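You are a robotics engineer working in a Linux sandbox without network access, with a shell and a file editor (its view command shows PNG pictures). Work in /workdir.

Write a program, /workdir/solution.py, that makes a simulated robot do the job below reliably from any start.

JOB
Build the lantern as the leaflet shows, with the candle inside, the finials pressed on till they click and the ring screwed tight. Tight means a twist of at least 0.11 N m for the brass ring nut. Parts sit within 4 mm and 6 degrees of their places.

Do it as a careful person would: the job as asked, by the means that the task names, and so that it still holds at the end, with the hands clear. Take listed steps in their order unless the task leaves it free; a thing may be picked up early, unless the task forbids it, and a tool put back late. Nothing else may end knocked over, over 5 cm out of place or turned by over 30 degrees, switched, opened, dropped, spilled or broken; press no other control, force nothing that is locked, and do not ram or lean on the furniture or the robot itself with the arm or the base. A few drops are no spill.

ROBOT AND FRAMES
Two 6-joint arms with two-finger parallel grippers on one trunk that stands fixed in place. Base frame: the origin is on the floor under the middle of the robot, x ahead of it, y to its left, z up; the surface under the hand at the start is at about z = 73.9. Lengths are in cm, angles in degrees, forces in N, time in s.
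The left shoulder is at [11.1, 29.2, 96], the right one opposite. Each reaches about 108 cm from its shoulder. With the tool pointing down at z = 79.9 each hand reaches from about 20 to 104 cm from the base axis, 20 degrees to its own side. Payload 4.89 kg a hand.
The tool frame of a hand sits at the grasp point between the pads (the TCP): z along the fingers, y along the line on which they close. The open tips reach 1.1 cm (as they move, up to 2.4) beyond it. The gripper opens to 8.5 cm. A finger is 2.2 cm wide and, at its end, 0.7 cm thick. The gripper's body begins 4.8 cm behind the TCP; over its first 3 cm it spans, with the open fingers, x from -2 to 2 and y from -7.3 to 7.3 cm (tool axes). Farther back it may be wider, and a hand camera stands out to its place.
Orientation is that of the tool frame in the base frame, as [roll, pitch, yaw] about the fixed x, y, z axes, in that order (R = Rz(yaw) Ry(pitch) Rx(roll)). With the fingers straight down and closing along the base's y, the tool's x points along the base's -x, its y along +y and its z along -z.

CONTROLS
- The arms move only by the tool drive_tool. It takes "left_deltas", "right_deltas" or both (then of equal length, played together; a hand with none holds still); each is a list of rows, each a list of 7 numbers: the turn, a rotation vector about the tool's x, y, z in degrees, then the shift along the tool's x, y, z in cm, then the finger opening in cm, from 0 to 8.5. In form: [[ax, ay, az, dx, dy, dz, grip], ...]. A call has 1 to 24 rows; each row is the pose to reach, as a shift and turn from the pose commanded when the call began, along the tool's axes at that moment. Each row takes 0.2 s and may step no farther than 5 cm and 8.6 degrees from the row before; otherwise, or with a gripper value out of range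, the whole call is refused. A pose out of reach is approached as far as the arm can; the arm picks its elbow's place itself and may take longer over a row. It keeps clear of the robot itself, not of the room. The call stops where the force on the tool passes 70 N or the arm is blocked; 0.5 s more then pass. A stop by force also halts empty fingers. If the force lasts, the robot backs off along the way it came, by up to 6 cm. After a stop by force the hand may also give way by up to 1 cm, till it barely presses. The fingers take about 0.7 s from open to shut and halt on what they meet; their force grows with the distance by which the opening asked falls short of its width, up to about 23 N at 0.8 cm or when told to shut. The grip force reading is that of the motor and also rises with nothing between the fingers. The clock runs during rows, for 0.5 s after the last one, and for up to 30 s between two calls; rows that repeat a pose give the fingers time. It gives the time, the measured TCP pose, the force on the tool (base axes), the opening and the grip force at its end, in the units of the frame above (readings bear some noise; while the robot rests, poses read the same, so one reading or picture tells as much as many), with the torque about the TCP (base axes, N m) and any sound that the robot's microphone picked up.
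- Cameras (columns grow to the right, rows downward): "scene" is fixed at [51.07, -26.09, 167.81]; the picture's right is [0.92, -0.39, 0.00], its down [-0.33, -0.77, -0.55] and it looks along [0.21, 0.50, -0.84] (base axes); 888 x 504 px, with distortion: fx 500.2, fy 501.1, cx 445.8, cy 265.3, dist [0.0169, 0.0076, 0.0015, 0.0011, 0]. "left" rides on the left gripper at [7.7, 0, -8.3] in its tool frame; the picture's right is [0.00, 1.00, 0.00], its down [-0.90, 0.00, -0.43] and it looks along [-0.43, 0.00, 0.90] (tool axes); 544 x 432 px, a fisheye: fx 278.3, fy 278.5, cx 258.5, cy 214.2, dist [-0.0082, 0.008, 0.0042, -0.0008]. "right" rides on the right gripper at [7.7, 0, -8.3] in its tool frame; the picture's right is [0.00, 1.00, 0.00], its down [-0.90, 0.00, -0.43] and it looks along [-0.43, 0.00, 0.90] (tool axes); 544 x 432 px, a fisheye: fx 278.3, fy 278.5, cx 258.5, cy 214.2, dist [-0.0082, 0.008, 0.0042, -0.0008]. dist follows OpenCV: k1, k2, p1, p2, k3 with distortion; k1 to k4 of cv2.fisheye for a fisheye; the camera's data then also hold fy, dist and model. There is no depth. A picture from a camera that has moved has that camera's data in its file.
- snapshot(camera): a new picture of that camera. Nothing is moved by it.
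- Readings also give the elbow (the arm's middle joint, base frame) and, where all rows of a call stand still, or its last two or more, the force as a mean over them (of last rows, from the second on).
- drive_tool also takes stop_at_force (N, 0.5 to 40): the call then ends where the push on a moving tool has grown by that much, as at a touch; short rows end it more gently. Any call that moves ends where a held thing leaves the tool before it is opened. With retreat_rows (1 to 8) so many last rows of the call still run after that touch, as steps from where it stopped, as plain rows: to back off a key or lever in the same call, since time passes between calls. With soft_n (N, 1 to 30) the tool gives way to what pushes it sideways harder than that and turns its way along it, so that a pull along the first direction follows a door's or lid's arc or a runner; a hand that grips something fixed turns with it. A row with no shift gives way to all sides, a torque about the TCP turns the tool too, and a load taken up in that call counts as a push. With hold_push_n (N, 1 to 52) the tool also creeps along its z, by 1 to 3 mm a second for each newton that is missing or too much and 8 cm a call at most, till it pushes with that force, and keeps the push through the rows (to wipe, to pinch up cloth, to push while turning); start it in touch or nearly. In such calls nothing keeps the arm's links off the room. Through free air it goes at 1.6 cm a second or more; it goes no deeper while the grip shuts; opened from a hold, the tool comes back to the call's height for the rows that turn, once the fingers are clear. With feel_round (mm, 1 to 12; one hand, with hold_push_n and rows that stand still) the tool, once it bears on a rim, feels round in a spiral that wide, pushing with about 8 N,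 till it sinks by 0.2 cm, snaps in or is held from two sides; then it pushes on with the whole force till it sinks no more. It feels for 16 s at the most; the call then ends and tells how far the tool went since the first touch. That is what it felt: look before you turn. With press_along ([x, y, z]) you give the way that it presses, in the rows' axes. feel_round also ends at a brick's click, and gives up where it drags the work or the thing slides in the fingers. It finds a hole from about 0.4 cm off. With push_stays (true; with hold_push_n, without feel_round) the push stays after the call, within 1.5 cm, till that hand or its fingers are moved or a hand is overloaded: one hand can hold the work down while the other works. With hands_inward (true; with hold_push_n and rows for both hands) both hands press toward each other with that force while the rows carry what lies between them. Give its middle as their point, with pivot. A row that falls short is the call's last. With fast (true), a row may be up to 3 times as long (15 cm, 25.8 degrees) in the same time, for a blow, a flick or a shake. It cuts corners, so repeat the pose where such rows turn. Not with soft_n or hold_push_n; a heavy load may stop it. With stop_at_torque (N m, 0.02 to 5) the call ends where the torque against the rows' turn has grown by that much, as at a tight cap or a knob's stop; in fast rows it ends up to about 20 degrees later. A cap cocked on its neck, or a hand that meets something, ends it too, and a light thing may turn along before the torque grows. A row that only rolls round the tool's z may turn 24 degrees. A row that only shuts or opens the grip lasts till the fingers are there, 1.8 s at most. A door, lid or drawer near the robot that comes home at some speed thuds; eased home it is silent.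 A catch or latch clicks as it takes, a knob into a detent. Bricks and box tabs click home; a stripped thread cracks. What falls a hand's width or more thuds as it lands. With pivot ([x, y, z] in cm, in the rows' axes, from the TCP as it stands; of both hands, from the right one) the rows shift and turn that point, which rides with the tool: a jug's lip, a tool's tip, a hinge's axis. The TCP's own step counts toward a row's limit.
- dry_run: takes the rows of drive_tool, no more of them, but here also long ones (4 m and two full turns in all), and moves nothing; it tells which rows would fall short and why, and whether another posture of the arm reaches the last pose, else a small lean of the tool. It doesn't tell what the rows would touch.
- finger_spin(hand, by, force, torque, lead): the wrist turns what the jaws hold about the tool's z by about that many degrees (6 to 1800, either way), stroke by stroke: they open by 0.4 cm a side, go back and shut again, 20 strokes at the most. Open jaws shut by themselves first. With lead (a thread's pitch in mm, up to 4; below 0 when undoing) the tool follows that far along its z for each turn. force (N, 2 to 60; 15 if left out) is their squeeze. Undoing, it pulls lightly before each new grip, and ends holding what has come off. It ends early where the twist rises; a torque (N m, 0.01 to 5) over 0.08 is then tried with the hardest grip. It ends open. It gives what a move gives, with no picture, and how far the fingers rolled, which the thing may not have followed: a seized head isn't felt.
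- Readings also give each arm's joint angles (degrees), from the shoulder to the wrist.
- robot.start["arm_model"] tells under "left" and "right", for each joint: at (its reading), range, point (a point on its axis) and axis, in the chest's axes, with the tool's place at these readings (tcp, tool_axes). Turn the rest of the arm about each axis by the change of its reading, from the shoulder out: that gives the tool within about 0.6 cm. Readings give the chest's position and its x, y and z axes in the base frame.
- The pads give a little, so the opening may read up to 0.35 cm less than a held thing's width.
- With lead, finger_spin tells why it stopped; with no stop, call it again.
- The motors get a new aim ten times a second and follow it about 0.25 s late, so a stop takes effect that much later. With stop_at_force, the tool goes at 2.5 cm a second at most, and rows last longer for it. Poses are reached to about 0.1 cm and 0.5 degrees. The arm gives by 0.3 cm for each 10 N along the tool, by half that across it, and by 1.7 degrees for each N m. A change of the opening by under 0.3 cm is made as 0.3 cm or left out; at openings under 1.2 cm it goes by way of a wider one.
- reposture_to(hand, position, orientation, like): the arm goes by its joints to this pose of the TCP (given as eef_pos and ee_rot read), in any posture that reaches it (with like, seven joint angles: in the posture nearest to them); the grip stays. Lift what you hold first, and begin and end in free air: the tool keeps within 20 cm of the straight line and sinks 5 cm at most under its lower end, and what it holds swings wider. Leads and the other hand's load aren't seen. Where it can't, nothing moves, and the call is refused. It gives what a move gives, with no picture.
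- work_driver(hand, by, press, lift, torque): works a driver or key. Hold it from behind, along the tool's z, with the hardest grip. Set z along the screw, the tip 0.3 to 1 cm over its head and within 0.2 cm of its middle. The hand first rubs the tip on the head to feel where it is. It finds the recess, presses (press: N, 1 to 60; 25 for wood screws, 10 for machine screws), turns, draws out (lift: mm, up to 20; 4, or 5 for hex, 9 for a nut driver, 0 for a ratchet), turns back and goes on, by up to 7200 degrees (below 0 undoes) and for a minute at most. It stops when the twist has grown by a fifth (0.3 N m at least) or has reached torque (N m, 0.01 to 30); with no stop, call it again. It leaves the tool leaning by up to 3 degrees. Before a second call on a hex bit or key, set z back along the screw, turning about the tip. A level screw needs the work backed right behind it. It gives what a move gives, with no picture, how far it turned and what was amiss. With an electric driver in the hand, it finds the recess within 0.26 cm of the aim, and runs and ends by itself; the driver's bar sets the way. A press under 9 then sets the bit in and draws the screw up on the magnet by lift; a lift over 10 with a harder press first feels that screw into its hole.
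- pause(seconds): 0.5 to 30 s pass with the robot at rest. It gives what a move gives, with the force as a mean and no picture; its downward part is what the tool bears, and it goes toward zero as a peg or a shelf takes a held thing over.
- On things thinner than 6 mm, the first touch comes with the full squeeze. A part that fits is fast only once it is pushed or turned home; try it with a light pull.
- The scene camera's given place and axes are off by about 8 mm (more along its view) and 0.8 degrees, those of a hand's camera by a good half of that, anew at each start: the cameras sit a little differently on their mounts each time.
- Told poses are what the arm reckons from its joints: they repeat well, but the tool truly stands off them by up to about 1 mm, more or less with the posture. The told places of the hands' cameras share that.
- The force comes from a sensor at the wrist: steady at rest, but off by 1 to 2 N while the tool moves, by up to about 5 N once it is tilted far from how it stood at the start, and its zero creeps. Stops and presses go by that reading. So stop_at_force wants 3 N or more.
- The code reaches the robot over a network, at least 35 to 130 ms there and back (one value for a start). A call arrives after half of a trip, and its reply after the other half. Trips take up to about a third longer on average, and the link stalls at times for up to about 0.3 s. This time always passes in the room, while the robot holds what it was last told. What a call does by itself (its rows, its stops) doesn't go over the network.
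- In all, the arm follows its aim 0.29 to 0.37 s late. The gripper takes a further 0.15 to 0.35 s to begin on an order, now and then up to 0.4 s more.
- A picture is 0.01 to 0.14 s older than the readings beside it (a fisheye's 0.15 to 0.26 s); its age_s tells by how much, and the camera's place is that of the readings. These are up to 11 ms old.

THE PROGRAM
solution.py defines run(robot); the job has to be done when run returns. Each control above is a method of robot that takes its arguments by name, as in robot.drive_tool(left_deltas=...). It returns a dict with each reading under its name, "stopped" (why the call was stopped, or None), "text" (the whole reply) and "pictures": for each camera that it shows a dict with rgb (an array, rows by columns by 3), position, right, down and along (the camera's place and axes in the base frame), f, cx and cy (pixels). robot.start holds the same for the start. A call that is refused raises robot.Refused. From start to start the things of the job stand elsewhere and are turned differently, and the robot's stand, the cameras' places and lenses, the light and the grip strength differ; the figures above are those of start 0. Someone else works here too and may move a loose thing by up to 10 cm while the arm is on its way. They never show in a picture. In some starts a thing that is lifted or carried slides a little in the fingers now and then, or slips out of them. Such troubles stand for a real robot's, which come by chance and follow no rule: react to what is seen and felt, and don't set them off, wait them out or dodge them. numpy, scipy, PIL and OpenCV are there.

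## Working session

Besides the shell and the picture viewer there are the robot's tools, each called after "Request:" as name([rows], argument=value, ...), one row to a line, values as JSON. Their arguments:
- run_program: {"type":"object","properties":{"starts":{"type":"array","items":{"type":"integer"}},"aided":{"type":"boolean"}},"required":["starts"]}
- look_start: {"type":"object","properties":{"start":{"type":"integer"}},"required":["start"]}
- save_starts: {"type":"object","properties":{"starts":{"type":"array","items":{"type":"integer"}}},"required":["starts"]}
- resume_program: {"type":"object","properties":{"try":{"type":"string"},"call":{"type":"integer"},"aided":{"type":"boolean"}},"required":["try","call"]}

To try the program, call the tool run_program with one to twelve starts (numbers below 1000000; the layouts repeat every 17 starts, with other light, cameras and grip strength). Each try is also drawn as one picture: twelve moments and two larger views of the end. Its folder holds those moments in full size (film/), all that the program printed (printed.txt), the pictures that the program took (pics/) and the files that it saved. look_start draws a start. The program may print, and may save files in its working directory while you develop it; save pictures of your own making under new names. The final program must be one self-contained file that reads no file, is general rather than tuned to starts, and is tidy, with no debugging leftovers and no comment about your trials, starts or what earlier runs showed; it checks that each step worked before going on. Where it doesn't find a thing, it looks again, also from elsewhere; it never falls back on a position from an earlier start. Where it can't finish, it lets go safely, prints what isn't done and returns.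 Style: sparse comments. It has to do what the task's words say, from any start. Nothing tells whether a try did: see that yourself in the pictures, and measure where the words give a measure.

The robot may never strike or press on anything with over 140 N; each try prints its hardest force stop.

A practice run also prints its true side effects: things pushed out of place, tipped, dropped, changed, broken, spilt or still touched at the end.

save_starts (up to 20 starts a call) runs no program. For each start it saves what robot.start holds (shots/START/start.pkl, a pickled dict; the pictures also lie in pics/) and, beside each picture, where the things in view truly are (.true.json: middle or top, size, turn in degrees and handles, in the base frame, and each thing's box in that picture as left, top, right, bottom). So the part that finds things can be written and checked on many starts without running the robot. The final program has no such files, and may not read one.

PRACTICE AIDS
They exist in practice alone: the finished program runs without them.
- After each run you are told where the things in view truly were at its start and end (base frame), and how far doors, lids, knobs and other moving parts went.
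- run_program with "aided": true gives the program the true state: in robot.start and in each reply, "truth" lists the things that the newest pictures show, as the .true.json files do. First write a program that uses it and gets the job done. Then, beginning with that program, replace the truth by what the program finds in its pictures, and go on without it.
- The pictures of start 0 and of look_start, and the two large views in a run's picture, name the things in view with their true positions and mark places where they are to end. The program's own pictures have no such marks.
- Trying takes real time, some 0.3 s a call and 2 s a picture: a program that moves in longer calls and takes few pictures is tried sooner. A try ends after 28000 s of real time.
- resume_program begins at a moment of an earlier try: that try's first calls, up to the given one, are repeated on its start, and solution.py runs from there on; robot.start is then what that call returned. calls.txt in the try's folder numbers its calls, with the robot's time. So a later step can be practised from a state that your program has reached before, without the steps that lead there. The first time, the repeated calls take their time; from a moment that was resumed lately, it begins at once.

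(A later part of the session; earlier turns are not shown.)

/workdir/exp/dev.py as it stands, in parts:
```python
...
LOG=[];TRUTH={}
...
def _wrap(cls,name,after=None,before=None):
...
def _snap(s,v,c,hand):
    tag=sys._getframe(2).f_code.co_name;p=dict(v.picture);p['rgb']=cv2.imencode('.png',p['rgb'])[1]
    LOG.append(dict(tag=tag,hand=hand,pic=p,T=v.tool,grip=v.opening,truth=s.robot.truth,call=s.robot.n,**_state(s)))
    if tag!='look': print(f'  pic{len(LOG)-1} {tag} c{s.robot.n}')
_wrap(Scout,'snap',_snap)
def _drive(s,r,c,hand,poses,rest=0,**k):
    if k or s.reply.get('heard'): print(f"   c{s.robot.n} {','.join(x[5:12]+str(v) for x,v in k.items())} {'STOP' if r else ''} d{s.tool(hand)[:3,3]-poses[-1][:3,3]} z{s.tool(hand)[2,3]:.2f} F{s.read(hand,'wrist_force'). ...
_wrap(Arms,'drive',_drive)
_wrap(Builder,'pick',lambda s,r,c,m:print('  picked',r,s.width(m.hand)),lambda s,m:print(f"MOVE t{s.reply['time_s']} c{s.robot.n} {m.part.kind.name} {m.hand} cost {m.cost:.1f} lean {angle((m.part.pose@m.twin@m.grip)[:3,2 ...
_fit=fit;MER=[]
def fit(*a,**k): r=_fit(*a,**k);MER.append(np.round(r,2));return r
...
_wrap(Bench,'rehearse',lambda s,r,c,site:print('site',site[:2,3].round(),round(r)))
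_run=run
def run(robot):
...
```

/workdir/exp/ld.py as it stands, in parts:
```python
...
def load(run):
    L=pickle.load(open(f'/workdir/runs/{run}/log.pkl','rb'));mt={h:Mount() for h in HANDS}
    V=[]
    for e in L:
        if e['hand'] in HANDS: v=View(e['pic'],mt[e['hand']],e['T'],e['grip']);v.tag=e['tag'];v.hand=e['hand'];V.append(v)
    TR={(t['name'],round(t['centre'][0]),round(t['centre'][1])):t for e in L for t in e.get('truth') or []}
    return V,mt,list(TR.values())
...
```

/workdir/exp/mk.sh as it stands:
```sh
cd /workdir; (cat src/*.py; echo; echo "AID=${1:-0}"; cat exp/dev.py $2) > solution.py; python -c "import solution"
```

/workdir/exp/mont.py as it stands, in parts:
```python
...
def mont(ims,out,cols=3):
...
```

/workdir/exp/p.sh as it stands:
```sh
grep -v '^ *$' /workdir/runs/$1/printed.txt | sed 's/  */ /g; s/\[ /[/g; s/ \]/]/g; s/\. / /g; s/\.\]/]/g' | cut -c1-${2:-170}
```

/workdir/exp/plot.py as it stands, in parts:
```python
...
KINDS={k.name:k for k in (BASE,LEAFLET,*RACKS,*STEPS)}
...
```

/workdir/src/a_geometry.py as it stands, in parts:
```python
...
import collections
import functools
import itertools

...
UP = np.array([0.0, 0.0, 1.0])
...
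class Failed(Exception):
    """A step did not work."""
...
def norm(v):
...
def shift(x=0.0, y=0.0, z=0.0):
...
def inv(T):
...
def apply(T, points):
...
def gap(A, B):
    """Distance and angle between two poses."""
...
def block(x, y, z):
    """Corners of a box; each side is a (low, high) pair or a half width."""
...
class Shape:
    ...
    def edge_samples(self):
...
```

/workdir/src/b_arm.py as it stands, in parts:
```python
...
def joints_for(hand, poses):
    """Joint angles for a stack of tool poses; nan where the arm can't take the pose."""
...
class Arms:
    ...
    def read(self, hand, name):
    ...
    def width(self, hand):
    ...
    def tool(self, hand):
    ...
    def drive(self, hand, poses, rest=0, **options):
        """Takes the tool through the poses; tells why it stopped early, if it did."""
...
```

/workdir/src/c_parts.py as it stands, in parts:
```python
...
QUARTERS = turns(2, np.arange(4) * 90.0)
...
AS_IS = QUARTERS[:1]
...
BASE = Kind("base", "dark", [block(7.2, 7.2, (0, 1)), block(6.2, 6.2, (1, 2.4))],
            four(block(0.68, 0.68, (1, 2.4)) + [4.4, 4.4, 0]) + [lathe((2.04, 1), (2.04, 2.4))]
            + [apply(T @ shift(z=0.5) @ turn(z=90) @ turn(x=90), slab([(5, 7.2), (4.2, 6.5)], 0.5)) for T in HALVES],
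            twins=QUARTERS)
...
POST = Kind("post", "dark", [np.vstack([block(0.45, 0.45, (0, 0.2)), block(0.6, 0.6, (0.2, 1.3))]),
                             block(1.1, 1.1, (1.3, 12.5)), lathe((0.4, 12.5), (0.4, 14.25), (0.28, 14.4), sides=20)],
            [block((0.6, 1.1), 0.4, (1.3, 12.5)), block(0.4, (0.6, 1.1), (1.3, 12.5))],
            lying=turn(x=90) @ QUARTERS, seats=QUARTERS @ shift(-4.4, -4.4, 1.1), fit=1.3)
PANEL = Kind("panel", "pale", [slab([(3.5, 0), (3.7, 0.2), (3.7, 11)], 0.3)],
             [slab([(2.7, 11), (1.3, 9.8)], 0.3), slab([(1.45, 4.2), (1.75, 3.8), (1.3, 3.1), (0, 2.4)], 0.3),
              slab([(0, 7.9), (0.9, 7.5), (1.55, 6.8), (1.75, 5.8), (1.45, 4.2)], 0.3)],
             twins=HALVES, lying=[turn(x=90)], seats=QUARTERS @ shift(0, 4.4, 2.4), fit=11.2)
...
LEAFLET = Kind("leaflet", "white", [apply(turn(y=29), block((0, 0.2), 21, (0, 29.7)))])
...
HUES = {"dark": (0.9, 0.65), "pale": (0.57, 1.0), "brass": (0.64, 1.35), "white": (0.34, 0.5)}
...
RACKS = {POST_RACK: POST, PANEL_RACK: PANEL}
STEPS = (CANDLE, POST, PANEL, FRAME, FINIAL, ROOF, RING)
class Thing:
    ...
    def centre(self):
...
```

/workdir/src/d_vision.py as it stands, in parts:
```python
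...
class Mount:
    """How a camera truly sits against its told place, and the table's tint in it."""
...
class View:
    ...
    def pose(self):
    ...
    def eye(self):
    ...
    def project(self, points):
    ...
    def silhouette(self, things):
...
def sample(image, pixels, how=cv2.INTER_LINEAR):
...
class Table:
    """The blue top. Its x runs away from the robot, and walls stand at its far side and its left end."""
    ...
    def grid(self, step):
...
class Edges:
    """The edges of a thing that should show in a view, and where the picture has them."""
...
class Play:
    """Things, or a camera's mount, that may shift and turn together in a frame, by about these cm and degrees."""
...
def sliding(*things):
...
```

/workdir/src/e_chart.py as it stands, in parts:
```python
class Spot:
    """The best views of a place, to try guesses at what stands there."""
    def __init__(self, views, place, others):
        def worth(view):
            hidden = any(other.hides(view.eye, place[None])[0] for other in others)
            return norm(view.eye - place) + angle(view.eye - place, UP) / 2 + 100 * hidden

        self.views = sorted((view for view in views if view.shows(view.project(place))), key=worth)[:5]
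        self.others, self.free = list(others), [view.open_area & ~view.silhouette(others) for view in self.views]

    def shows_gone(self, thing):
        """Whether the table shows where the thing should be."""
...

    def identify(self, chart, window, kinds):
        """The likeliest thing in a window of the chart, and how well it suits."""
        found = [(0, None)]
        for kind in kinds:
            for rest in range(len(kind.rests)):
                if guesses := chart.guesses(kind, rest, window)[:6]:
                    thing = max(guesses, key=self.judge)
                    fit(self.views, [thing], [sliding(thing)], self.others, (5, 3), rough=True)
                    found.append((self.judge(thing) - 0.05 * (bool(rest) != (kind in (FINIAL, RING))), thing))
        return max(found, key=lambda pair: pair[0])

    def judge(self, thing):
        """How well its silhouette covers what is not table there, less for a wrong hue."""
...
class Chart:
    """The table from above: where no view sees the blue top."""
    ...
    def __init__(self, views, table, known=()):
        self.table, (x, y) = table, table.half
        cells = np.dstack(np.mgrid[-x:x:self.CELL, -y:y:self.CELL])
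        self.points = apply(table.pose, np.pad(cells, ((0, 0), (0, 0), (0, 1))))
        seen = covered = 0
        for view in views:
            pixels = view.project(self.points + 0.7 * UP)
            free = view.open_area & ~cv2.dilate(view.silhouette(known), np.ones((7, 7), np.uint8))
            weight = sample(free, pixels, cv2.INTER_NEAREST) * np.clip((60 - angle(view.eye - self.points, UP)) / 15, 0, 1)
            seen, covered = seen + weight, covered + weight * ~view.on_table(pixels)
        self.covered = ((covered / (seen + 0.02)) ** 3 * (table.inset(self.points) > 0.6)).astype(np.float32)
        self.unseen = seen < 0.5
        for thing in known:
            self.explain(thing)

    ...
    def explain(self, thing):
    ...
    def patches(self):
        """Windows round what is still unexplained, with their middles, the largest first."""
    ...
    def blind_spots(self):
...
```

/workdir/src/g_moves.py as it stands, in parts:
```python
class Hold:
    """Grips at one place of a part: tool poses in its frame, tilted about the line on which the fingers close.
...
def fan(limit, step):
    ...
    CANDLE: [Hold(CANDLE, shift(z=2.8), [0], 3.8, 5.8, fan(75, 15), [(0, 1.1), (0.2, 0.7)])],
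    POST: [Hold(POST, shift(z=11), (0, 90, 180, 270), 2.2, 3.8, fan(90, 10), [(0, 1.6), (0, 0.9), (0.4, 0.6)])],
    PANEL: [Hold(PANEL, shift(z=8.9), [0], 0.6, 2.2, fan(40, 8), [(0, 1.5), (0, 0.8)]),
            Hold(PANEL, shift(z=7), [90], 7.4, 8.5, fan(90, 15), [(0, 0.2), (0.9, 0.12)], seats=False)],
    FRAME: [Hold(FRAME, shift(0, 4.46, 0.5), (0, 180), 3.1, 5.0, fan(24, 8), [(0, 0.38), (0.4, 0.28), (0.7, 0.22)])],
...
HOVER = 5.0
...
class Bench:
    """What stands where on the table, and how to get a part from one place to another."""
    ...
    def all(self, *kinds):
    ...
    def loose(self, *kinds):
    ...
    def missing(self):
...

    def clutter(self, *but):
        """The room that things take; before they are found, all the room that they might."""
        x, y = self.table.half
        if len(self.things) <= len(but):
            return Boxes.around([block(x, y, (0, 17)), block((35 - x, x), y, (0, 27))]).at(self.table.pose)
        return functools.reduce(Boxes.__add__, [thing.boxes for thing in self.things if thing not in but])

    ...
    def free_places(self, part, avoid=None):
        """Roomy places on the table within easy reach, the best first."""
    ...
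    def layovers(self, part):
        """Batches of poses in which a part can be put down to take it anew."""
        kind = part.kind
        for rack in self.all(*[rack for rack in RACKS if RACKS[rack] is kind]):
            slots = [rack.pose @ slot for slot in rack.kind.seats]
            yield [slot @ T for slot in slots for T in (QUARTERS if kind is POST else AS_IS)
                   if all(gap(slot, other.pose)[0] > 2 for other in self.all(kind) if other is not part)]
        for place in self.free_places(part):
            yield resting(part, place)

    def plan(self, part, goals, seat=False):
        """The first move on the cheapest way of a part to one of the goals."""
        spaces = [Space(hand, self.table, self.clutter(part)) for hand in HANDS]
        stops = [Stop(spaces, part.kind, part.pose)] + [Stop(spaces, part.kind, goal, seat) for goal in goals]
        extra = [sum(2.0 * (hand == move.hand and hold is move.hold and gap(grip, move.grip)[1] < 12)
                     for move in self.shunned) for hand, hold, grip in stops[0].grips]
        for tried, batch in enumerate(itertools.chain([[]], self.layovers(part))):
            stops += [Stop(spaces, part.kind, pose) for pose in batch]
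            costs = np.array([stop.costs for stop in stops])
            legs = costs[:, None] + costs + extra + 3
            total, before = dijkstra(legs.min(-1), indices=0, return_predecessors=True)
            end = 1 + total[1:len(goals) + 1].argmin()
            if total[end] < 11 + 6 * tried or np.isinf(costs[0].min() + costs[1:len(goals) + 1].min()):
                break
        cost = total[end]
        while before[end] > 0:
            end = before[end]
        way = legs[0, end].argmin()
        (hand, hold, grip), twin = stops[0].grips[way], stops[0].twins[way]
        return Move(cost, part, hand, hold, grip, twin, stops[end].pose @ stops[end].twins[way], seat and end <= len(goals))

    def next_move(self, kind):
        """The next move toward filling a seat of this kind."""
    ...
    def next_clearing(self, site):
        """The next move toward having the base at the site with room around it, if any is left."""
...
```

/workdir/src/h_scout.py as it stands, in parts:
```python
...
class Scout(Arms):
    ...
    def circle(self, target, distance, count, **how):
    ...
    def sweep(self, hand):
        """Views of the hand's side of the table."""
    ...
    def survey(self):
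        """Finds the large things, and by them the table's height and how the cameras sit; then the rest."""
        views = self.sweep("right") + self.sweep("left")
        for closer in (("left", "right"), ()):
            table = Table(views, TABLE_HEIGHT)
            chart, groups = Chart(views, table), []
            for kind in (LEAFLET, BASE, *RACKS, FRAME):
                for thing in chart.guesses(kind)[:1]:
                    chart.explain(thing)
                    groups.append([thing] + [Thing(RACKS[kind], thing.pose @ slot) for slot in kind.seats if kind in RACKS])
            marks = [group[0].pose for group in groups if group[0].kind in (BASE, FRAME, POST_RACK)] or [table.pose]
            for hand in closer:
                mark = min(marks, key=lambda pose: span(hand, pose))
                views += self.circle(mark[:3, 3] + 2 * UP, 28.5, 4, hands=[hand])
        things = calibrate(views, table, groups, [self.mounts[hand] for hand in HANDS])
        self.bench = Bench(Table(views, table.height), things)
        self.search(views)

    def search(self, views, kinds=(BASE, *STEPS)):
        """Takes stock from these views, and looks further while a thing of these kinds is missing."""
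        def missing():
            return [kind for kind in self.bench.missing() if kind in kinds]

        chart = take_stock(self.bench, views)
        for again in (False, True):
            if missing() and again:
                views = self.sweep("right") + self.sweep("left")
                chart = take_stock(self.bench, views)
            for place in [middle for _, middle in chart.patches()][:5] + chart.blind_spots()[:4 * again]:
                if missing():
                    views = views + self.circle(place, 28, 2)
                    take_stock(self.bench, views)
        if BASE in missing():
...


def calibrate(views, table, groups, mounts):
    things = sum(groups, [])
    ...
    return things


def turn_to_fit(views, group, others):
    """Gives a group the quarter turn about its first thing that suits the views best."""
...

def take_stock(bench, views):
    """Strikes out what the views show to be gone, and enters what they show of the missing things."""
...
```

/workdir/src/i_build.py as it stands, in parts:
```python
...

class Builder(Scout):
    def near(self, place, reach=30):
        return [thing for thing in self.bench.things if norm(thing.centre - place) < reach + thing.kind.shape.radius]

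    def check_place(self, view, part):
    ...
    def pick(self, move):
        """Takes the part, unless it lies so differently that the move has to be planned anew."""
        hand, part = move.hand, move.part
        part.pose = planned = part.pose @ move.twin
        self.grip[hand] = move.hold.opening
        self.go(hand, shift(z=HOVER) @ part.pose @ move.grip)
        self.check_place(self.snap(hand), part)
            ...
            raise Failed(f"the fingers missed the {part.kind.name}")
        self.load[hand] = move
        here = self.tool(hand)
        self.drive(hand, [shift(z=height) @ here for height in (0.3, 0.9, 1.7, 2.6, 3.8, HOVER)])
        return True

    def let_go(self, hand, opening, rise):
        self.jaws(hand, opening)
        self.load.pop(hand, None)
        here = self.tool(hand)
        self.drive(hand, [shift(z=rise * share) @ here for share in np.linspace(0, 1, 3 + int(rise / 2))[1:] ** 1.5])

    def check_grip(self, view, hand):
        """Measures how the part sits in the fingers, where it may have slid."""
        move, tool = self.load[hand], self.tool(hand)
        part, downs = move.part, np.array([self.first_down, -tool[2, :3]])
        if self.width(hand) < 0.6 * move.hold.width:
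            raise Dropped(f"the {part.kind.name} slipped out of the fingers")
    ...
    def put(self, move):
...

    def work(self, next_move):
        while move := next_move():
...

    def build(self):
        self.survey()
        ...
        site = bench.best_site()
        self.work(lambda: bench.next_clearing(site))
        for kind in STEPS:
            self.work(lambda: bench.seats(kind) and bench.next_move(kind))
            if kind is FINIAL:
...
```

View /workdir/runs/018_start8/film.png

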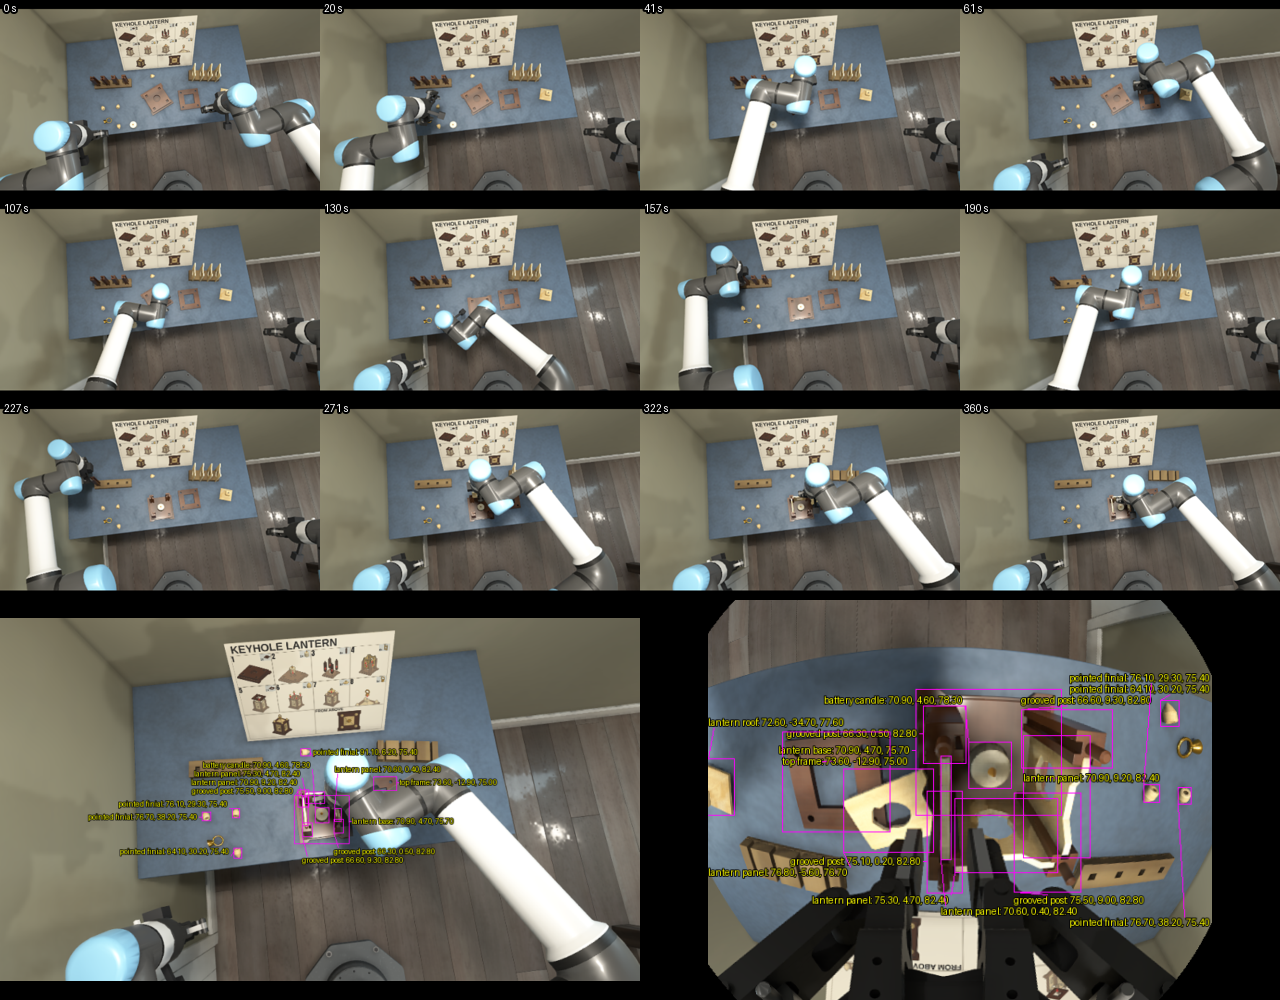

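```bash
cd /workdir && python - <<'E'
p='src/e_chart.py';s=open(p).read()
s+='''

class Traces:
    """What the views show of a missing thing, however it may lie."""
    CELL = 0.3

    def __init__(self, views, table, known, kind):
        self.views, self.table, self.known, self.kind, self.signs = views, table, known, kind, []
        alike = [thing for thing in known if thing.kind.colour in (kind.colour, "oak") or thing.kind is LEAFLET]
        rim = np.vstack([np.linspace(a, b, 40) for a, b in itertools.pairwise(block(*table.half - 1, 0)[[0, 2, 6, 4, 0]])])
        for view in views:
            top = cv2.fillPoly(np.zeros_like(view.bare), [view.project(apply(table.pose, rim)).astype(np.int32)], 1)
            light = cv2.GaussianBlur(view.balanced, (0, 0), 1) + 0.002
            hued = norm(np.log(light[..., :2] / light[..., 1:]) - HUES[kind.colour]) < 0.3
            new, contrasting = (1 - cv2.dilate(view.silhouette(things), np.ones((5, 5))) for things in (known, alike))
            sign = np.where(view.bare, -2, top * np.maximum(0.7 * new, hued * contrasting)) * view.open_area
            self.signs.append(cv2.GaussianBlur(sign.astype(np.float32), (0, 0), 1))

    def at(self, points):
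        return sum(sample(sign, view.project(points)) for sign, view in zip(self.signs, self.views))

    def places(self):
        points = self.table.grid(1.0)[:, None, :3, 3] + np.arange(0.6, 18)[:, None] * UP
        weight = self.at(points)
        for _ in range(2):
            if weight.max() > 1.5:
                strong = points[weight > 0.7 * weight.max()][:2000]
                close = norm(strong[:, None] - strong) < self.kind.shape.radius
                place = strong[close[close.sum(1).argmax()]].mean(0)
                yield place
                weight[norm(points - place) < self.kind.shape.radius + 2] = 0

    def guesses(self, place):
        """Unlike poses about a place that cover the most traces, found by climbing from many random ones."""
        shape, chance = self.kind.shape, np.random.default_rng(0)
        ticks = np.arange(-1.5 * shape.radius - 2, 1.5 * shape.radius + 2, self.CELL)
        cells = place + np.stack(np.meshgrid(ticks, ticks, ticks, indexing="ij"), axis=-1)
        field, above = np.full(cells.shape[:3], -6.0), cells[..., 2] > self.table.height - 0.1
        field[above] = self.at(cells[above])
        for other in self.known:
            test = (field > -2) & (norm(cells - other.centre) < other.kind.shape.radius)
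            field[test] -= 6 * (other.kind.shape.distance(apply(inv(other.pose), cells[test])) < -0.1)
        body = chance.uniform(shape.corners.min(0), shape.corners.max(0), (3000, 3))
        body = np.vstack([body[shape.distance(body) < 0][:80], chance.permutation(shape.edge_samples[0])[:40]]) - shape.centre
        count = 1500
        axes, middle = Rotation.random(count, chance).as_matrix(), place + chance.normal(0, shape.radius / 4, (count, 3))
        for size in shape.radius / 5 * 0.62 ** np.arange(6):
            smooth, merit = ndimage.gaussian_filter(field, size / self.CELL / 3), np.full(count, -np.inf)
            for _ in range(40):
                turned = Rotation.from_rotvec(chance.normal(0, size / shape.radius, (count, 3))).as_matrix() @ axes
                moved = middle + chance.normal(0, size / 2, (count, 3))
                index = ((body @ turned.transpose(0, 2, 1) + moved[:, None] - cells[0, 0, 0]) / self.CELL).round().astype(int)
                value = smooth.take(np.ravel_multi_index(index.T, smooth.shape, mode="clip")).mean(0)
                better = value > merit
                axes[better], middle[better], merit[better] = turned[better], moved[better], value[better]
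            count = count * 2 // 3
            axes, middle = (values[np.argsort(-merit)[:count]] for values in (axes, middle))
        poses = np.tile(np.eye(4), (count, 1, 1))
        poses[:, :3, :3], poses[:, :3, 3] = axes, middle - axes @ shape.centre
        while len(poses):
            yield Thing(self.kind, poses[0])
            distance, swing = gap(poses[:, None], poses[0] @ self.kind.twins)
            poses = poses[((distance > 1) | (swing > 20)).all(1)]
'''
s=s.replace('''    def identify(self, chart, window, kinds):
        """The likeliest thing in a window of the chart, and how well it suits."""''','''    def rate(self, thing, play, reaches=(6, 4, 3, 2, 2)):
        """Fits a guess and tells how well its edges and its silhouette suit."""
        edges, = fit(self.views, [thing], [play], self.others, reaches)
        return 0 if self.shows_gone(thing) else 0.7 * edges + 0.3 * self.judge(thing)

    def identify(self, chart, window, kinds):
        """The likeliest thing that rests in a window of the chart, and how well it suits."""''')
s=s.replace("key=worth)[:5]","key=worth)[:6]")
open(p,'w').write(s)

p='src/h_scout.py';s=open(p).read()
s=s[:s.index('def take_stock')]+'''def track(bench, views):
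    """Follows the lantern and the racks, and strikes out the parts that the views show to be gone."""
    for group in bench.groups():
        first, others = group[0], [thing for thing in bench.things if thing not in group]
        spot = Spot(views, first.centre, others)
        if spot.shows_gone(first):
            for guess in Chart(views, bench.table, others).guesses(first.kind)[:1]:
                for thing in group[::-1]:
                    thing.pose = guess.pose @ inv(first.pose) @ thing.pose
                fit(spot.views, [first], [sliding(*group)], bench.things, (12, 8, 6, 4), rough=True)
                turn_to_fit(spot.views, group, bench.things)
        if len(spot.views) > 1:
            fit(spot.views, group, [sliding(*group)], bench.things, (8, 6, 4, 3), rough=True)
            fit(spot.views, group, [sliding(*group)], bench.things, (3, 2))
    for thing in bench.loose(*STEPS):
        if Spot(views, thing.centre, [other for other in bench.things if other is not thing]).shows_gone(thing):
            bench.things.remove(thing)


def find_resting(bench, views, least):
    """Enters the missing things that rest on the table or in their racks."""
    for kind in bench.missing():
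        for slot in bench.free_slots(kind):
            thing = Thing(kind, slot)
            merit = Spot(views, thing.centre, bench.things).rate(thing, Play([thing], [0.2, 0.2, 0, 2, 2, 3], slot), (3, 2))
            if merit > 0.55 and kind in bench.missing():
                bench.things.append(thing)
    chart, tried = Chart(views, bench.table, bench.things), []
    while bench.missing() and (patches := [patch for patch in chart.patches() if patch[0] not in tried]):
        tried += [window for window, _ in patches]
        found = [Spot(views, middle + UP, bench.things).identify(chart, window, bench.missing()) for window, middle in patches]
        for merit, thing in sorted(found, key=lambda pair: -pair[0]):
            if thing and merit > least + 0.045 * thing.kind.shape.radius and thing.kind in bench.missing():
                bench.things.append(thing)
                chart.explain(thing)
    return chart


def find_fallen(bench, views, kind, least):
    """Enters a missing thing that lies on or leans against others."""
    traces, found = Traces(views, bench.table, bench.things, kind), [(least, None)]
    for place in traces.places():
        spot = Spot(views, place, [thing for thing in bench.things if norm(thing.centre - place) < 30])
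        for thing in itertools.islice(traces.guesses(place), 10):
            found.append((spot.rate(thing, Play([thing], [1, 1, 1, 15, 15, 15])), thing))
    if thing := max(found, key=lambda pair: pair[0])[1]:
        bench.things.append(thing)
'''
a=s.index('        chart = take_stock(self.bench, views)\n        for again');b=s.index('def calibrate')
s=s[:a]+'''        for widely in (False, True):
            if widely and missing():
                views = self.sweep("right") + self.sweep("left")
                track(self.bench, views)
            chart = find_resting(self.bench, views, 0.52)
            for kind in missing():
                places = [*Traces(views, self.bench.table, self.bench.things, kind).places(), *chart.blind_spots()[:4 * widely]]
                for place in places:
                    if kind in missing():
                        close = self.circle(place, 28, 5, upright=28)
                        find_resting(self.bench, close, 0.48)
                    if kind in missing():
                        find_fallen(self.bench, close, kind, 0.55)


'''+s[b:]
s=s.replace('''        self.search(views)
''','''        if BASE in self.bench.missing():
            raise Failed("the base is not in sight")
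        self.search(views)
''').replace("kinds=(BASE, *STEPS)","kinds=STEPS")
open(p,'w').write(s)

p='src/g_moves.py';s=open(p).read()
a=s.index("        kind = part.kind\n        for rack in self.all");b=s.index("        for place in self.free_places(part):")
s=s[:a]+'''        yield [slot @ T for slot in self.free_slots(part.kind, part) for T in (QUARTERS if part.kind is POST else AS_IS)]
'''+s[b:]
s=s.replace("if total[end] < 11 + 6 * tried","if total[end] < 11 + 4 * tried")
s=s.replace('''    def clutter(self, *but):''','''    def groups(self):
        """The base and the racks, each with what it holds."""
        racks = [[rack] + [part for part in self.loose(RACKS[rack.kind]) if gap(rack.pose @ rack.kind.seats, part.pose)[0].min() < 1]
                 for rack in self.all(*RACKS)]
        return [[self.base, *self.built], *racks]

    def free_slots(self, kind, but=None):
        slots = [rack.pose @ slot for rack in self.all(*RACKS) if RACKS[rack.kind] is kind for slot in rack.kind.seats]
        return [slot for slot in slots if all(gap(slot, part.pose)[0] > 2 for part in self.all(kind) if part is not but)]

    def clutter(self, *but):''')
s=s.replace('''            Hold(PANEL, shift(z=7), [90], 7.4, 8.5, fan(90, 15), [(0, 0.2), (0.9, 0.12)], seats=False)],''','''            *[Hold(PANEL, shift(2.4, 0, z), (0, 180), 0.6, 2.2, fan(180, 20), [(0, 0.8)], 1, False) for z in (1.5, 5.5, 9)],
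            *[Hold(PANEL, shift(z=z), [90], 7.4, 8.5, fan(140, 10), [(0, 0.8), (0, 0.22), (0.9, 0.13)], 1, False)
              for z in (2, 4.5, 7, 9.5)]],''')
s=s.replace('''fan(90, 10), [(0, 1.6), (0, 0.9), (0.4, 0.6)])],''','''fan(90, 10), [(0, 1.6), (0, 0.9), (0.4, 0.6)]),
           *[Hold(POST, shift(z=z), (0, 90, 180, 270), 2.2, 3.8, fan(150, 15), [(0, 0.8)], 1, False) for z in (3, 7)]],''')
open(p,'w').write(s)

p='src/i_build.py';s=open(p).read()
a=s.index("    def work(self");b=s.index("    def build(self")
s=s[:a]+'''    def recover(self, move, origin):
        """Frees the hand after a mishap and looks at what has changed."""
        hand, bench = move.hand, self.bench
        place = self.tool(hand)[:3, 3] * [1, 1, 0] + (bench.table.height + 2) * UP
        if hand in self.load and self.width(hand) > 0.6 * move.hold.width:
            with contextlib.suppress(Dropped):
                self.rise(hand, move.part.kind.fit + 1)
                self.put(self.load[hand]._replace(goal=origin, seats=False))
        if hand in self.load:
            place[:2] = self.tool(hand)[:2, 3]
            self.let_go(hand, move.hold.opening, 8)
        bench.things.remove(move.part)
        views = self.circle(place, 36, 4, upright=24)
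        track(bench, views)
        self.search(views, [move.part.kind])

    def work(self, next_move, kinds):
        setbacks = 0
        while True:
            move = None
            try:
                if not (move := next_move()):
                    return
                if self.pick(move):
                    origin = move.part.pose
                    self.put(move)
                else:
                    setbacks += 0.2
            except Failed as trouble:
                setbacks += 1 if move else 3
                if setbacks > 9:
                    raise
                print(f"Looking again: {trouble}.")
                if move:
                    self.bench.shunned += [move] * (not isinstance(trouble, (Lost, Dropped)))
                    self.recover(move, self.origin)
                else:
                    self.bench.things = [thing for thing in self.bench.things if thing not in self.bench.loose(*kinds)]
                    self.search([], kinds)

'''+s[b:]
s=s.replace("                    origin = move.part.pose\n","")
s=s.replace("        self.load[hand] = move\n","        self.load[hand], self.origin = move, part.pose\n")
s=s.replace("class Builder(Scout):\n","class Builder(Scout):\n    origin = None\n\n")
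s=s.replace("bench.next_clearing(site))","bench.next_clearing(site), STEPS)").replace("bench.next_move(kind))","bench.next_move(kind), [kind])")
s=s.replace('''        self.load.pop(hand, None)
        here = self.tool(hand)
        self.drive(hand, [shift(z=rise * share) @ here for share in np.linspace(0, 1, 3 + int(rise / 2))[1:] ** 1.5])
''','''        self.load.pop(hand, None)
        self.rise(hand, rise)

    def rise(self, hand, height):
        """Goes straight up, gently at first, as far as the arm reaches."""
        poses = np.array([shift(z=z) @ self.tool(hand) for z in height * np.linspace(0, 1, 5 + int(height / 2))[1:] ** 1.5])
        if len(poses := poses[np.isfinite(joints_for(hand, poses)[:, 0])]):
            self.drive(hand, poses)
''')
s=s.replace('''        here = self.tool(hand)
        self.drive(hand, [shift(z=height) @ here for height in (0.3, 0.9, 1.7, 2.6, 3.8, HOVER)])
''','''        self.rise(hand, HOVER)
''')
s=s.replace('''        hand, part = move.hand, move.part
        part.pose = planned''','''        hand, part = move.hand, move.part
        if np.isinf(move.cost):
            raise Failed(f"no grip reaches the {part.kind.name}")
        part.pose = planned''')
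open(p,'w').write(s)
p='src/a_geometry.py';s=open(p).read()
s=s.replace("import functools\n","import contextlib\nimport functools\n");open(p,'w').write(s)
p='src/e_chart.py';s=open(p).read()
s=s.replace("        seen = covered = 0\n","        seen = covered = np.zeros(cells.shape[:2])\n")
s=s.replace("return sum(sample(sign, view.project(points)) for sign, view in zip(self.signs, self.views))","return sum((sample(sign, view.project(points)) for sign, view in zip(self.signs, self.views)), 0 * points[..., 0])")
open(p,'w').write(s)
p='exp/dev.py';s=open(p).read()
s=s.replace("_run=run","_wrap(Spot,'rate',lambda s,r,c,t,*a:r>.45 and print('  rate',t.kind.name,t.centre.round(1),t.pose[:3,2],round(r,2)))\n_wrap(Spot,'identify',lambda s,r,c,*a:r[0]>.4 and len(LOG)>16 and print('  ident',r[1].kind.name,r[1].centre.round(1),r[1].pose[2,2].round(1),round(r[0],2)))\n_run=run")
s=s.replace("    if tag!='look': print(f'  pic{len(LOG)-1} {tag} c{s.robot.n}')","    if tag!='look': print(f'  #{len(LOG)-1}',end='')")
s=s.replace("""lambda s,r,c,m:print('  picked',r,s.width(m.hand)),lambda s,m:print(f"MOVE""","""lambda s,r,c,m:r or print('  replan'),lambda s,m:print(f"\\nMOVE""")
s=s.replace("    if k or s.reply.get('heard'):","    if k and (r or k.get('stop_at_force') not in(4,6)) or s.reply.get('heard'):")
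open(p,'w').write(s)
E
cat >> exp/plot.py <<'E'
def log(run): return pickle.load(open(f'/workdir/runs/{run}/log.pkl','rb'))
def state(e):
    t=Table.__new__(Table);t.pose,t.half=e['table'];th=[Thing(KINDS[n],P.copy()) for n,P,_ in e['things']]
    b=Bench(t,th);b.built=[a for a,x in zip(th,e['things']) if x[2]];return b
def views(L,idx):
    mt={}
    for h,(P,tint) in L[-1]['mt'].items(): mt[h]=Mount();mt[h].pose,mt[h].tint=P,tint
    out=[]
    for i in idx:
        e=L[i];p=dict(e['pic']);p['rgb']=cv2.imdecode(p['rgb'],1);out.append(View(p,mt[e['hand']],e['T'],e['grip']))
    return out
def over(v,things=(),sc=1.,others=(),label='',crop=None):
    im=cv2.resize(v.picture['rgb'],None,fx=sc,fy=sc,interpolation=cv2.INTER_CUBIC if sc>1 else cv2.INTER_AREA)
    for t in things:
        for p in (v.project(apply(t.pose,Edges(v,t,others).points))+.5)*sc: cv2.circle(im,tuple(p.astype(int)),int(sc>1.5),(0,255,0),-1)
    if crop is not None:
        c=(v.project(crop[0])*sc).astype(int);r=crop[1];im=np.pad(im,((r,r),(r,r),(0,0)));c=np.clip(c,0,[im.shape[1]-2*r,im.shape[0]-2*r]);im=im[c[1]:c[1]+2*r,c[0]:c[0]+2*r].copy()
    cv2.putText(im,str(label),(4,14),0,.5,(255,255,0));return im
E
cat > exp/t11.py <<'E'
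exec(open('/workdir/exp/plot.py').read())
L=log(sys.argv[1]);idx=list(eval(sys.argv[2]));V=views(L,idx);b=state(L[idx[-1]]);k=b.missing()[0]
old=Spot.rate
def rate(s,t,*a): r=old(s,t,*a);print(t.centre.round(1),t.pose[:3,2],round(r,2),end='; ');return r
Spot.rate=rate
t0=time.time();tr=Traces(V,b.table,b.things,k);n=len(b.things);find_fallen(b,V,k,.3);print(time.time()-t0)
print([t['centre'] for t in L[idx[-1]]['truth'] or [] if k.name.split()[-1] in t['name']])
mont([over(v,b.things[n:],.7,b.things) for v in V]+[cv2.resize(np.dstack([np.uint8((s+2)*85)]*3),None,fx=.7,fy=.7) for s in tr.signs],'v/a.png',len(V))
E
sh exp/mk.sh 1; python exp/t11.py 018_start8 "range(40,43)"
```

```text
[76.8 -5.5 76.7] [-0.37  0.92  0.17] 0.84; [78.3 -4.3 81.3] [-0.35  0.04  0.93] 0.23; [76.8 -5.5 76.7] [-0.37  0.92  0.17] 0.84; [77.1 -6.3 76.7] [ 0.37 -0.92 -0.16] 0.63; [74.3 -5.6 79.8] [-0.11  0.19  0.97] 0.17; [74.6 -6.1 80.3] [ 0.19 -0.31 -0.93] 0.19; [77.1 -6.3 76.7] [ 0.37 -0.92 -0.16] 0.63; [74.7 -5.9 79.1] [-0.49  0.59 -0.64] 0.16; [74.3 -5.8 81.6] [ 0.24 -0.32 -0.92] 0.2; [75.1 -7.1 79.7] [-0.45  0.67 -0.59] 0; [78.2 -4.3 81.6] [-0.37  0.06  0.93] 0.23; [74.2 -5.4 80.3] [-0.13  0.19  0.97] 0.19; [74.3 -5.7 81.7] [ 0.22 -0.33 -0.92] 0.18; [77.1 -6.3 76.7] [ 0.37 -0.92 -0.16] 0.62; [74.2 -5.6 80.7] [ 0.35 -0.37 -0.86] 0.21; [76.8 -5.5 76.7] [-0.37  0.92  0.17] 0.84; [77.1 -6.3 76.7] [ 0.37 -0.92 -0.16] 0.63; [75.1 -6.9 80.2] [ 0.41 -0.91  0.05] 0.18; [74.3 -6.7 79.1] [-0.39  0.92  0.06] 0.27; [74.6 -6.2 80.4] [ 0.23 -0.32 -0.92] 0.2; 2.9166712760925293
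[[70.9, 9.2, 82.4], [75.3, 4.7, 82.4], [85.8, -26.2, 80.6], [76.8, -5.5, 76.7]]
```

View /workdir/v/a.png

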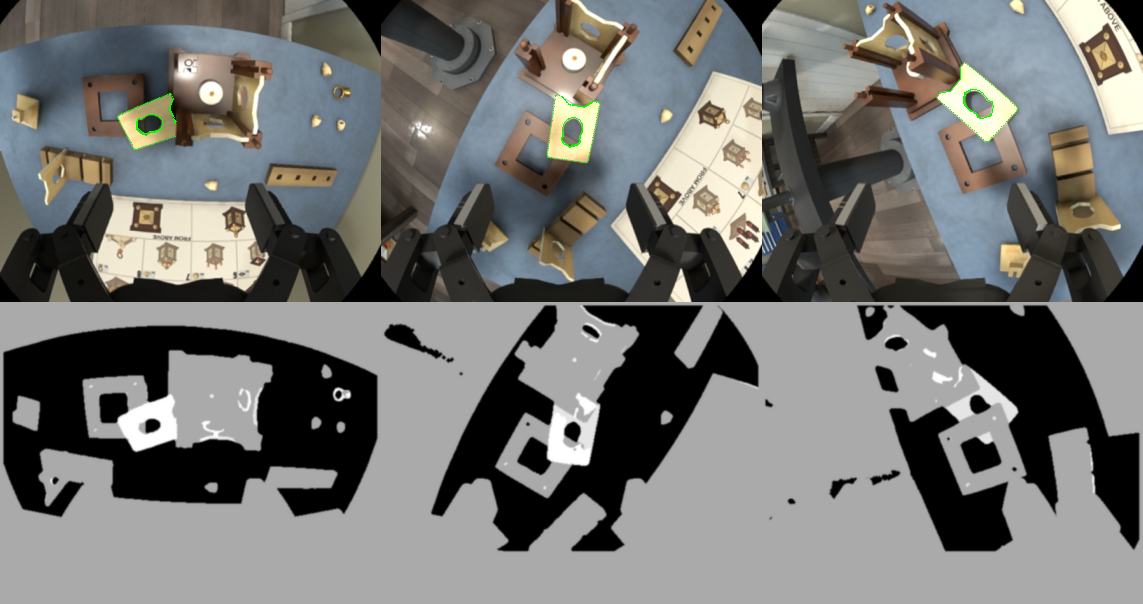

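Request:
run_program(starts=[8,0,9], aided=true)

```text
start 8: the program ran to its end; ended at 1350 s after 700 calls; force stops 0; side effects: none; picture: runs/019_start8/film.png
truly, at the start (base frame, cm): lantern base middle [76.7, 6.0, 75.7], turned -67.0 degrees; grooved post middle [90.9, 38.8, 82.2], turned -96.0 degrees; lantern panel middle [87.5, -17.3, 80.6], turned -11.0 degrees; grooved post middle [90.3, 33.3, 82.2], turned 84.0 degrees; lantern panel middle [86.6, -21.8, 80.6], turned -11.0 degrees; grooved post middle [89.7, 27.7, 82.2], turned -6.0 degrees; lantern panel middle [85.7, -26.3, 80.6], turned -11.0 degrees; grooved post middle [89.2, 22.1, 82.2], turned 174.0 degrees; lantern panel middle [84.9, -30.8, 80.6], turned -11.0 degrees; battery candle middle [63.7, 21.6, 77.3], turned 60.0 degrees; top frame middle [73.6, -12.9, 75.0], turned 88.0 degrees; lantern roof middle [72.6, -34.7, 77.6], turned 69.0 degrees; pointed finial middle [64.1, 30.2, 75.4], turned 162.0 degrees; pointed finial middle [76.1, 29.3, 75.4], turned 16.0 degrees; pointed finial middle [76.7, 38.2, 75.4], turned 45.0 degrees; pointed finial middle [91.1, 6.2, 75.4], turned -62.0 degrees
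truly, at the end (base frame, cm): lantern base middle [72.9, 2.7, 75.7], turned -2.0 degrees; grooved post middle [68.3, -1.5, 82.8], turned -3.0 degrees; lantern panel middle [73.2, 7.1, 82.4], turned 178.0 degrees; grooved post middle [77.2, -1.9, 82.8], turned 89.0 degrees; lantern panel middle [68.5, 2.8, 82.4], turned -92.0 degrees; lantern panel middle [72.7, -1.7, 82.4], turned -2.0 degrees; grooved post middle [68.7, 7.3, 82.8], turned -93.0 degrees; lantern panel middle [77.4, 2.6, 82.4], turned -93.0 degrees; top frame middle [73.0, 2.7, 88.6], turned -3.0 degrees; lantern roof middle [73.0, 2.7, 91.4], turned 85.0 degrees; pointed finial middle [77.5, 7.0, 90.5], turned 171.0 degrees; pointed finial middle [68.7, 7.3, 90.5], turned -172.0 degrees; pointed finial middle [77.2, -1.9, 90.5], turned -156.0 degrees; pointed finial middle [68.3, -1.5, 90.5], turned 34.0 degrees; brass ring nut middle [73.0, 2.7, 95.7], turned -63.0 degrees

start 0: the program ran to its end; ended at 229 s after 137 calls; force stops 0; side effects: none; picture: runs/019_start0/film.png
truly, at the start (base frame, cm): lantern base middle [85.6, 26.2, 75.1], turned -173.0 degrees; grooved post middle [81.6, 58.8, 81.6], turned -79.0 degrees; lantern panel middle [89.0, 12.6, 80.0], turned 15.0 degrees; grooved post middle [82.7, 53.3, 81.6], turned 101.0 degrees; lantern panel middle [90.1, 8.1, 80.0], turned 15.0 degrees; grooved post middle [83.7, 47.8, 81.6], turned 11.0 degrees; lantern panel middle [91.3, 3.7, 80.0], turned 15.0 degrees; grooved post middle [84.8, 42.3, 81.6], turned -169.0 degrees; lantern panel middle [92.4, -0.8, 80.0], turned 15.0 degrees; battery candle middle [70.1, 14.2, 76.7], turned -36.0 degrees; top frame middle [74.2, 1.7, 74.4], turned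 113.0 degrees; lantern roof middle [79.9, -15.0, 77.0], turned -82.0 degrees; pointed finial middle [70.2, 38.0, 74.8], turned 72.0 degrees; pointed finial middle [63.5, 46.0, 74.8], turned -179.0 degrees; pointed finial middle [74.7, 42.6, 74.8], turned -131.0 degrees; pointed finial middle [68.6, 57.2, 74.8], turned 92.0 degrees
truly, at the end (base frame, cm): lantern base middle [85.6, 26.1, 75.1], turned -174.0 degrees; grooved post middle [81.6, 58.8, 81.6], turned -79.0 degrees; lantern panel middle [89.0, 12.6, 80.0], turned 15.0 degrees; grooved post middle [82.7, 53.3, 81.6], turned 101.0 degrees; lantern panel middle [90.1, 8.1, 80.0], turned 15.0 degrees; grooved post middle [83.7, 47.8, 81.6], turned 11.0 degrees; lantern panel middle [91.3, 3.7, 80.0], turned 15.0 degrees; grooved post middle [84.8, 42.3, 81.6], turned -169.0 degrees; lantern panel middle [92.4, -0.8, 80.0], turned 15.0 degrees; battery candle middle [68.6, -15.0, 76.7], turned -14.0 degrees; top frame middle [74.2, 1.7, 74.4], turned 113.0 degrees; lantern roof middle [79.9, -15.0, 77.0], turned -82.0 degrees; pointed finial middle [70.2, 38.0, 74.8], turned 72.0 degrees; pointed finial middle [63.5, 46.0, 74.8], turned -179.0 degrees; pointed finial middle [74.7, 42.6, 74.8], turned -131.0 degrees; pointed finial middle [68.6, 57.2, 74.8], turned 92.0 degrees

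start 9: the program ran to its end; ended at 156 s after 65 calls; force stops 0; side effects: none; picture: runs/019_start9/film.png
truly, at the start (base frame, cm): lantern base middle [87.1, 0.4, 74.7], turned -96.0 degrees; grooved post middle [96.8, 31.8, 81.2], turned -107.0 degrees; lantern panel middle [88.8, -16.3, 79.6], turned -12.0 degrees; grooved post middle [95.2, 26.4, 81.2], turned 73.0 degrees; lantern panel middle [87.9, -20.8, 79.6], turned -12.0 degrees; grooved post middle [93.5, 21.1, 81.2], turned -17.0 degrees; lantern panel middle [86.9, -25.3, 79.6], turned -12.0 degrees; grooved post middle [91.9, 15.7, 81.2], turned 163.0 degrees; lantern panel middle [86.0, -29.8, 79.6], turned -12.0 degrees; battery candle middle [66.9, 9.5, 76.3], turned -1.0 degrees; top frame middle [67.2, -6.0, 74.0], turned 104.0 degrees; lantern roof middle [68.2, -25.6, 76.5], turned 128.0 degrees; pointed finial middle [81.1, 34.8, 74.3], turned 168.0 degrees; pointed finial middle [88.7, 45.8, 74.3], turned -93.0 degrees; pointed finial middle [91.6, 39.9, 74.3], turned -132.0 degrees; pointed finial middle [77.1, 10.4, 74.3], turned 110.0 degrees
truly, at the end (base frame, cm): lantern base middle [81.0, -3.7, 74.7], turned -96.0 degrees; grooved post middle [96.8, 31.8, 81.2], turned -107.0 degrees; lantern panel middle [88.8, -16.3, 79.6], turned -12.0 degrees; grooved post middle [95.2, 26.4, 81.2], turned 73.0 degrees; lantern panel middle [87.9, -20.8, 79.6], turned -12.0 degrees; grooved post middle [93.5, 21.1, 81.2], turned -17.0 degrees; lantern panel middle [86.9, -25.3, 79.6], turned -12.0 degrees; grooved post middle [91.9, 15.7, 81.2], turned 163.0 degrees; lantern panel middle [86.0, -29.8, 79.6], turned -12.0 degrees; battery candle middle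 [66.9, 9.5, 76.3], turned -1.0 degrees; top frame middle [74.5, -38.2, 74.0], turned 173.0 degrees; lantern roof middle [68.2, -25.6, 76.5], turned 128.0 degrees; pointed finial middle [81.1, 34.8, 74.3], turned 168.0 degrees; pointed finial middle [88.7, 45.8, 74.3], turned -93.0 degrees; pointed finial middle [91.6, 39.9, 74.3], turned -132.0 degrees; pointed finial middle [77.1, 10.4, 74.3], turned 110.0 degrees
```

```bash
cd /workdir && sh exp/p.sh 019_start0 | tail -n +7 | cut -c1-150 | head -22;  sh exp/p.sh 019_start0 | tail -6; echo; sh exp/p.sh 019_start9 | tail -n +7 | grep -v 'File\|\^\|~' | cut -c1-150
```

```text
MOVE t67.1 c37 candle left cost 3.5 lean 0/0 [70 14 77]->[69 -15 74] relay
 #16 place [-0.06 0.11 -0] 0.8 [0.72]
 #17 grip [-0.07 0.03 0.13][-0.1 -0.8 -0] [0.78]
 c49 at_forc4 STOP d[-0.04 -0.03 0.25] z77.98 F[-0 -0 1] M0.0 w3.76 
MOVE t123.8 c51 base left cost 4.0 lean 0/0 [86 26 75]->[71 20 74] relay
 #18 place [0.02 0.03 0] 0.0 [0.77]
 #19 grip [-0.03 0.06 0.01][-0.2 0 -0.2] [0.73]
 c61 at_forc4 STOP d[-0.05 -0.02 0.86] z77.92 F[-0 -0 2] M-0.01 w4.45 
 c64 at_forc4 STOP d[0.08 -0.01 0.87] z77.93 F[-0 0 2] M0.03 w4.45 
 c67 at_forc4 STOP d[0.03 -0.05 0.85] z77.91 F[-1 -0 1] M-0.04 w4.45 
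 c70 at_forc4 STOP d[0.01 0.03 0.84] z77.90 F[1 -0 -1] M-0.04 w4.45 
 c73 at_forc4 STOP d[0.09 -0.02 0.85] z77.91 F[-1 0 1] M0.04 w4.45 
 c76 at_forc4 STOP d[-0.01 -0 0.83] z77.89 F[0 -0 -1] M-0.02 w4.45 
 c79 at_forc4 STOP d[0.03 0 0.84] z77.90 F[-2 1 1] M0.01 w4.45 
 c82 at_forc4 STOP d[-0.06 -0 0.84] z77.90 F[-0 -1 0] M-0.06 w4.45 
 c85 at_forc4 STOP d[-0.05 -0.02 0.84] z77.90 F[1 -1 1] M0.01 w4.45 
 c88 at_forc4 STOP d[0.04 0.05 0.83] z77.89 F[0 -1 -1] M-0.05 w4.45 
 c91 at_forc4 STOP d[0.01 0.02 0.81] z77.87 F[0 -0 -1] M-0.06 w4.45 
 c94 at_forc4 STOP d[-0 -0.02 0.82] z77.88 F[-1 0 0] M-0.01 w4.45 
 c97 at_forc4 STOP d[0.02 0.04 0.82] z77.88 F[-0 -1 2] M-0.01 w4.45 
 c100 at_forc4 STOP d[0.01 -0.02 0.82] z77.88 F[-1 -1 -0] M-0.04 w4.45 
 c103 at_forc4 STOP d[0 0 0.82] z77.88 F[-0 -0 1] M-0.03 w4.45 
 ^^^^^^^^^
 File "solution.py", line 1079, in base
 return self.all(BASE)[0]
 ~~~~~~~~~~~~~~^^^
IndexError: list index out of range
END cpu 36

MOVE t70.8 c36 top frame right cost 4.6 lean 0/0 [67 -6 74]->[75 -38 74] relay
 #16 place [0.11 0.09 -0] 0.0 [0.92]
 #17 grip [0 0.01 0.1][-0.1 -0.1 0.2] [0.93]
 c47 at_forc4 STOP d[-0.01 0.02 0.22] z76.03 F[-1 0 1] M0.03 w3.08 
MOVE t126.1 c49 base left cost 4.0 lean 0/0 [87 0 75]->[75 -4 74] relay
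 #18 place [0.06 0.01 -0] 0.0 [0.84]
 c54 at_forc6 STOP d[0.03 0.01 0.76] z77.74 F[-0 0 2] M0.0 w6.25 
Looking again: the fingers missed the base.
Traceback (most recent call last):
<run_path>.Failed: the fingers missed the base
During handling of the above exception, another exception occurred:
Traceback (most recent call last):
IndexError: list index out of range
END cpu 30
```

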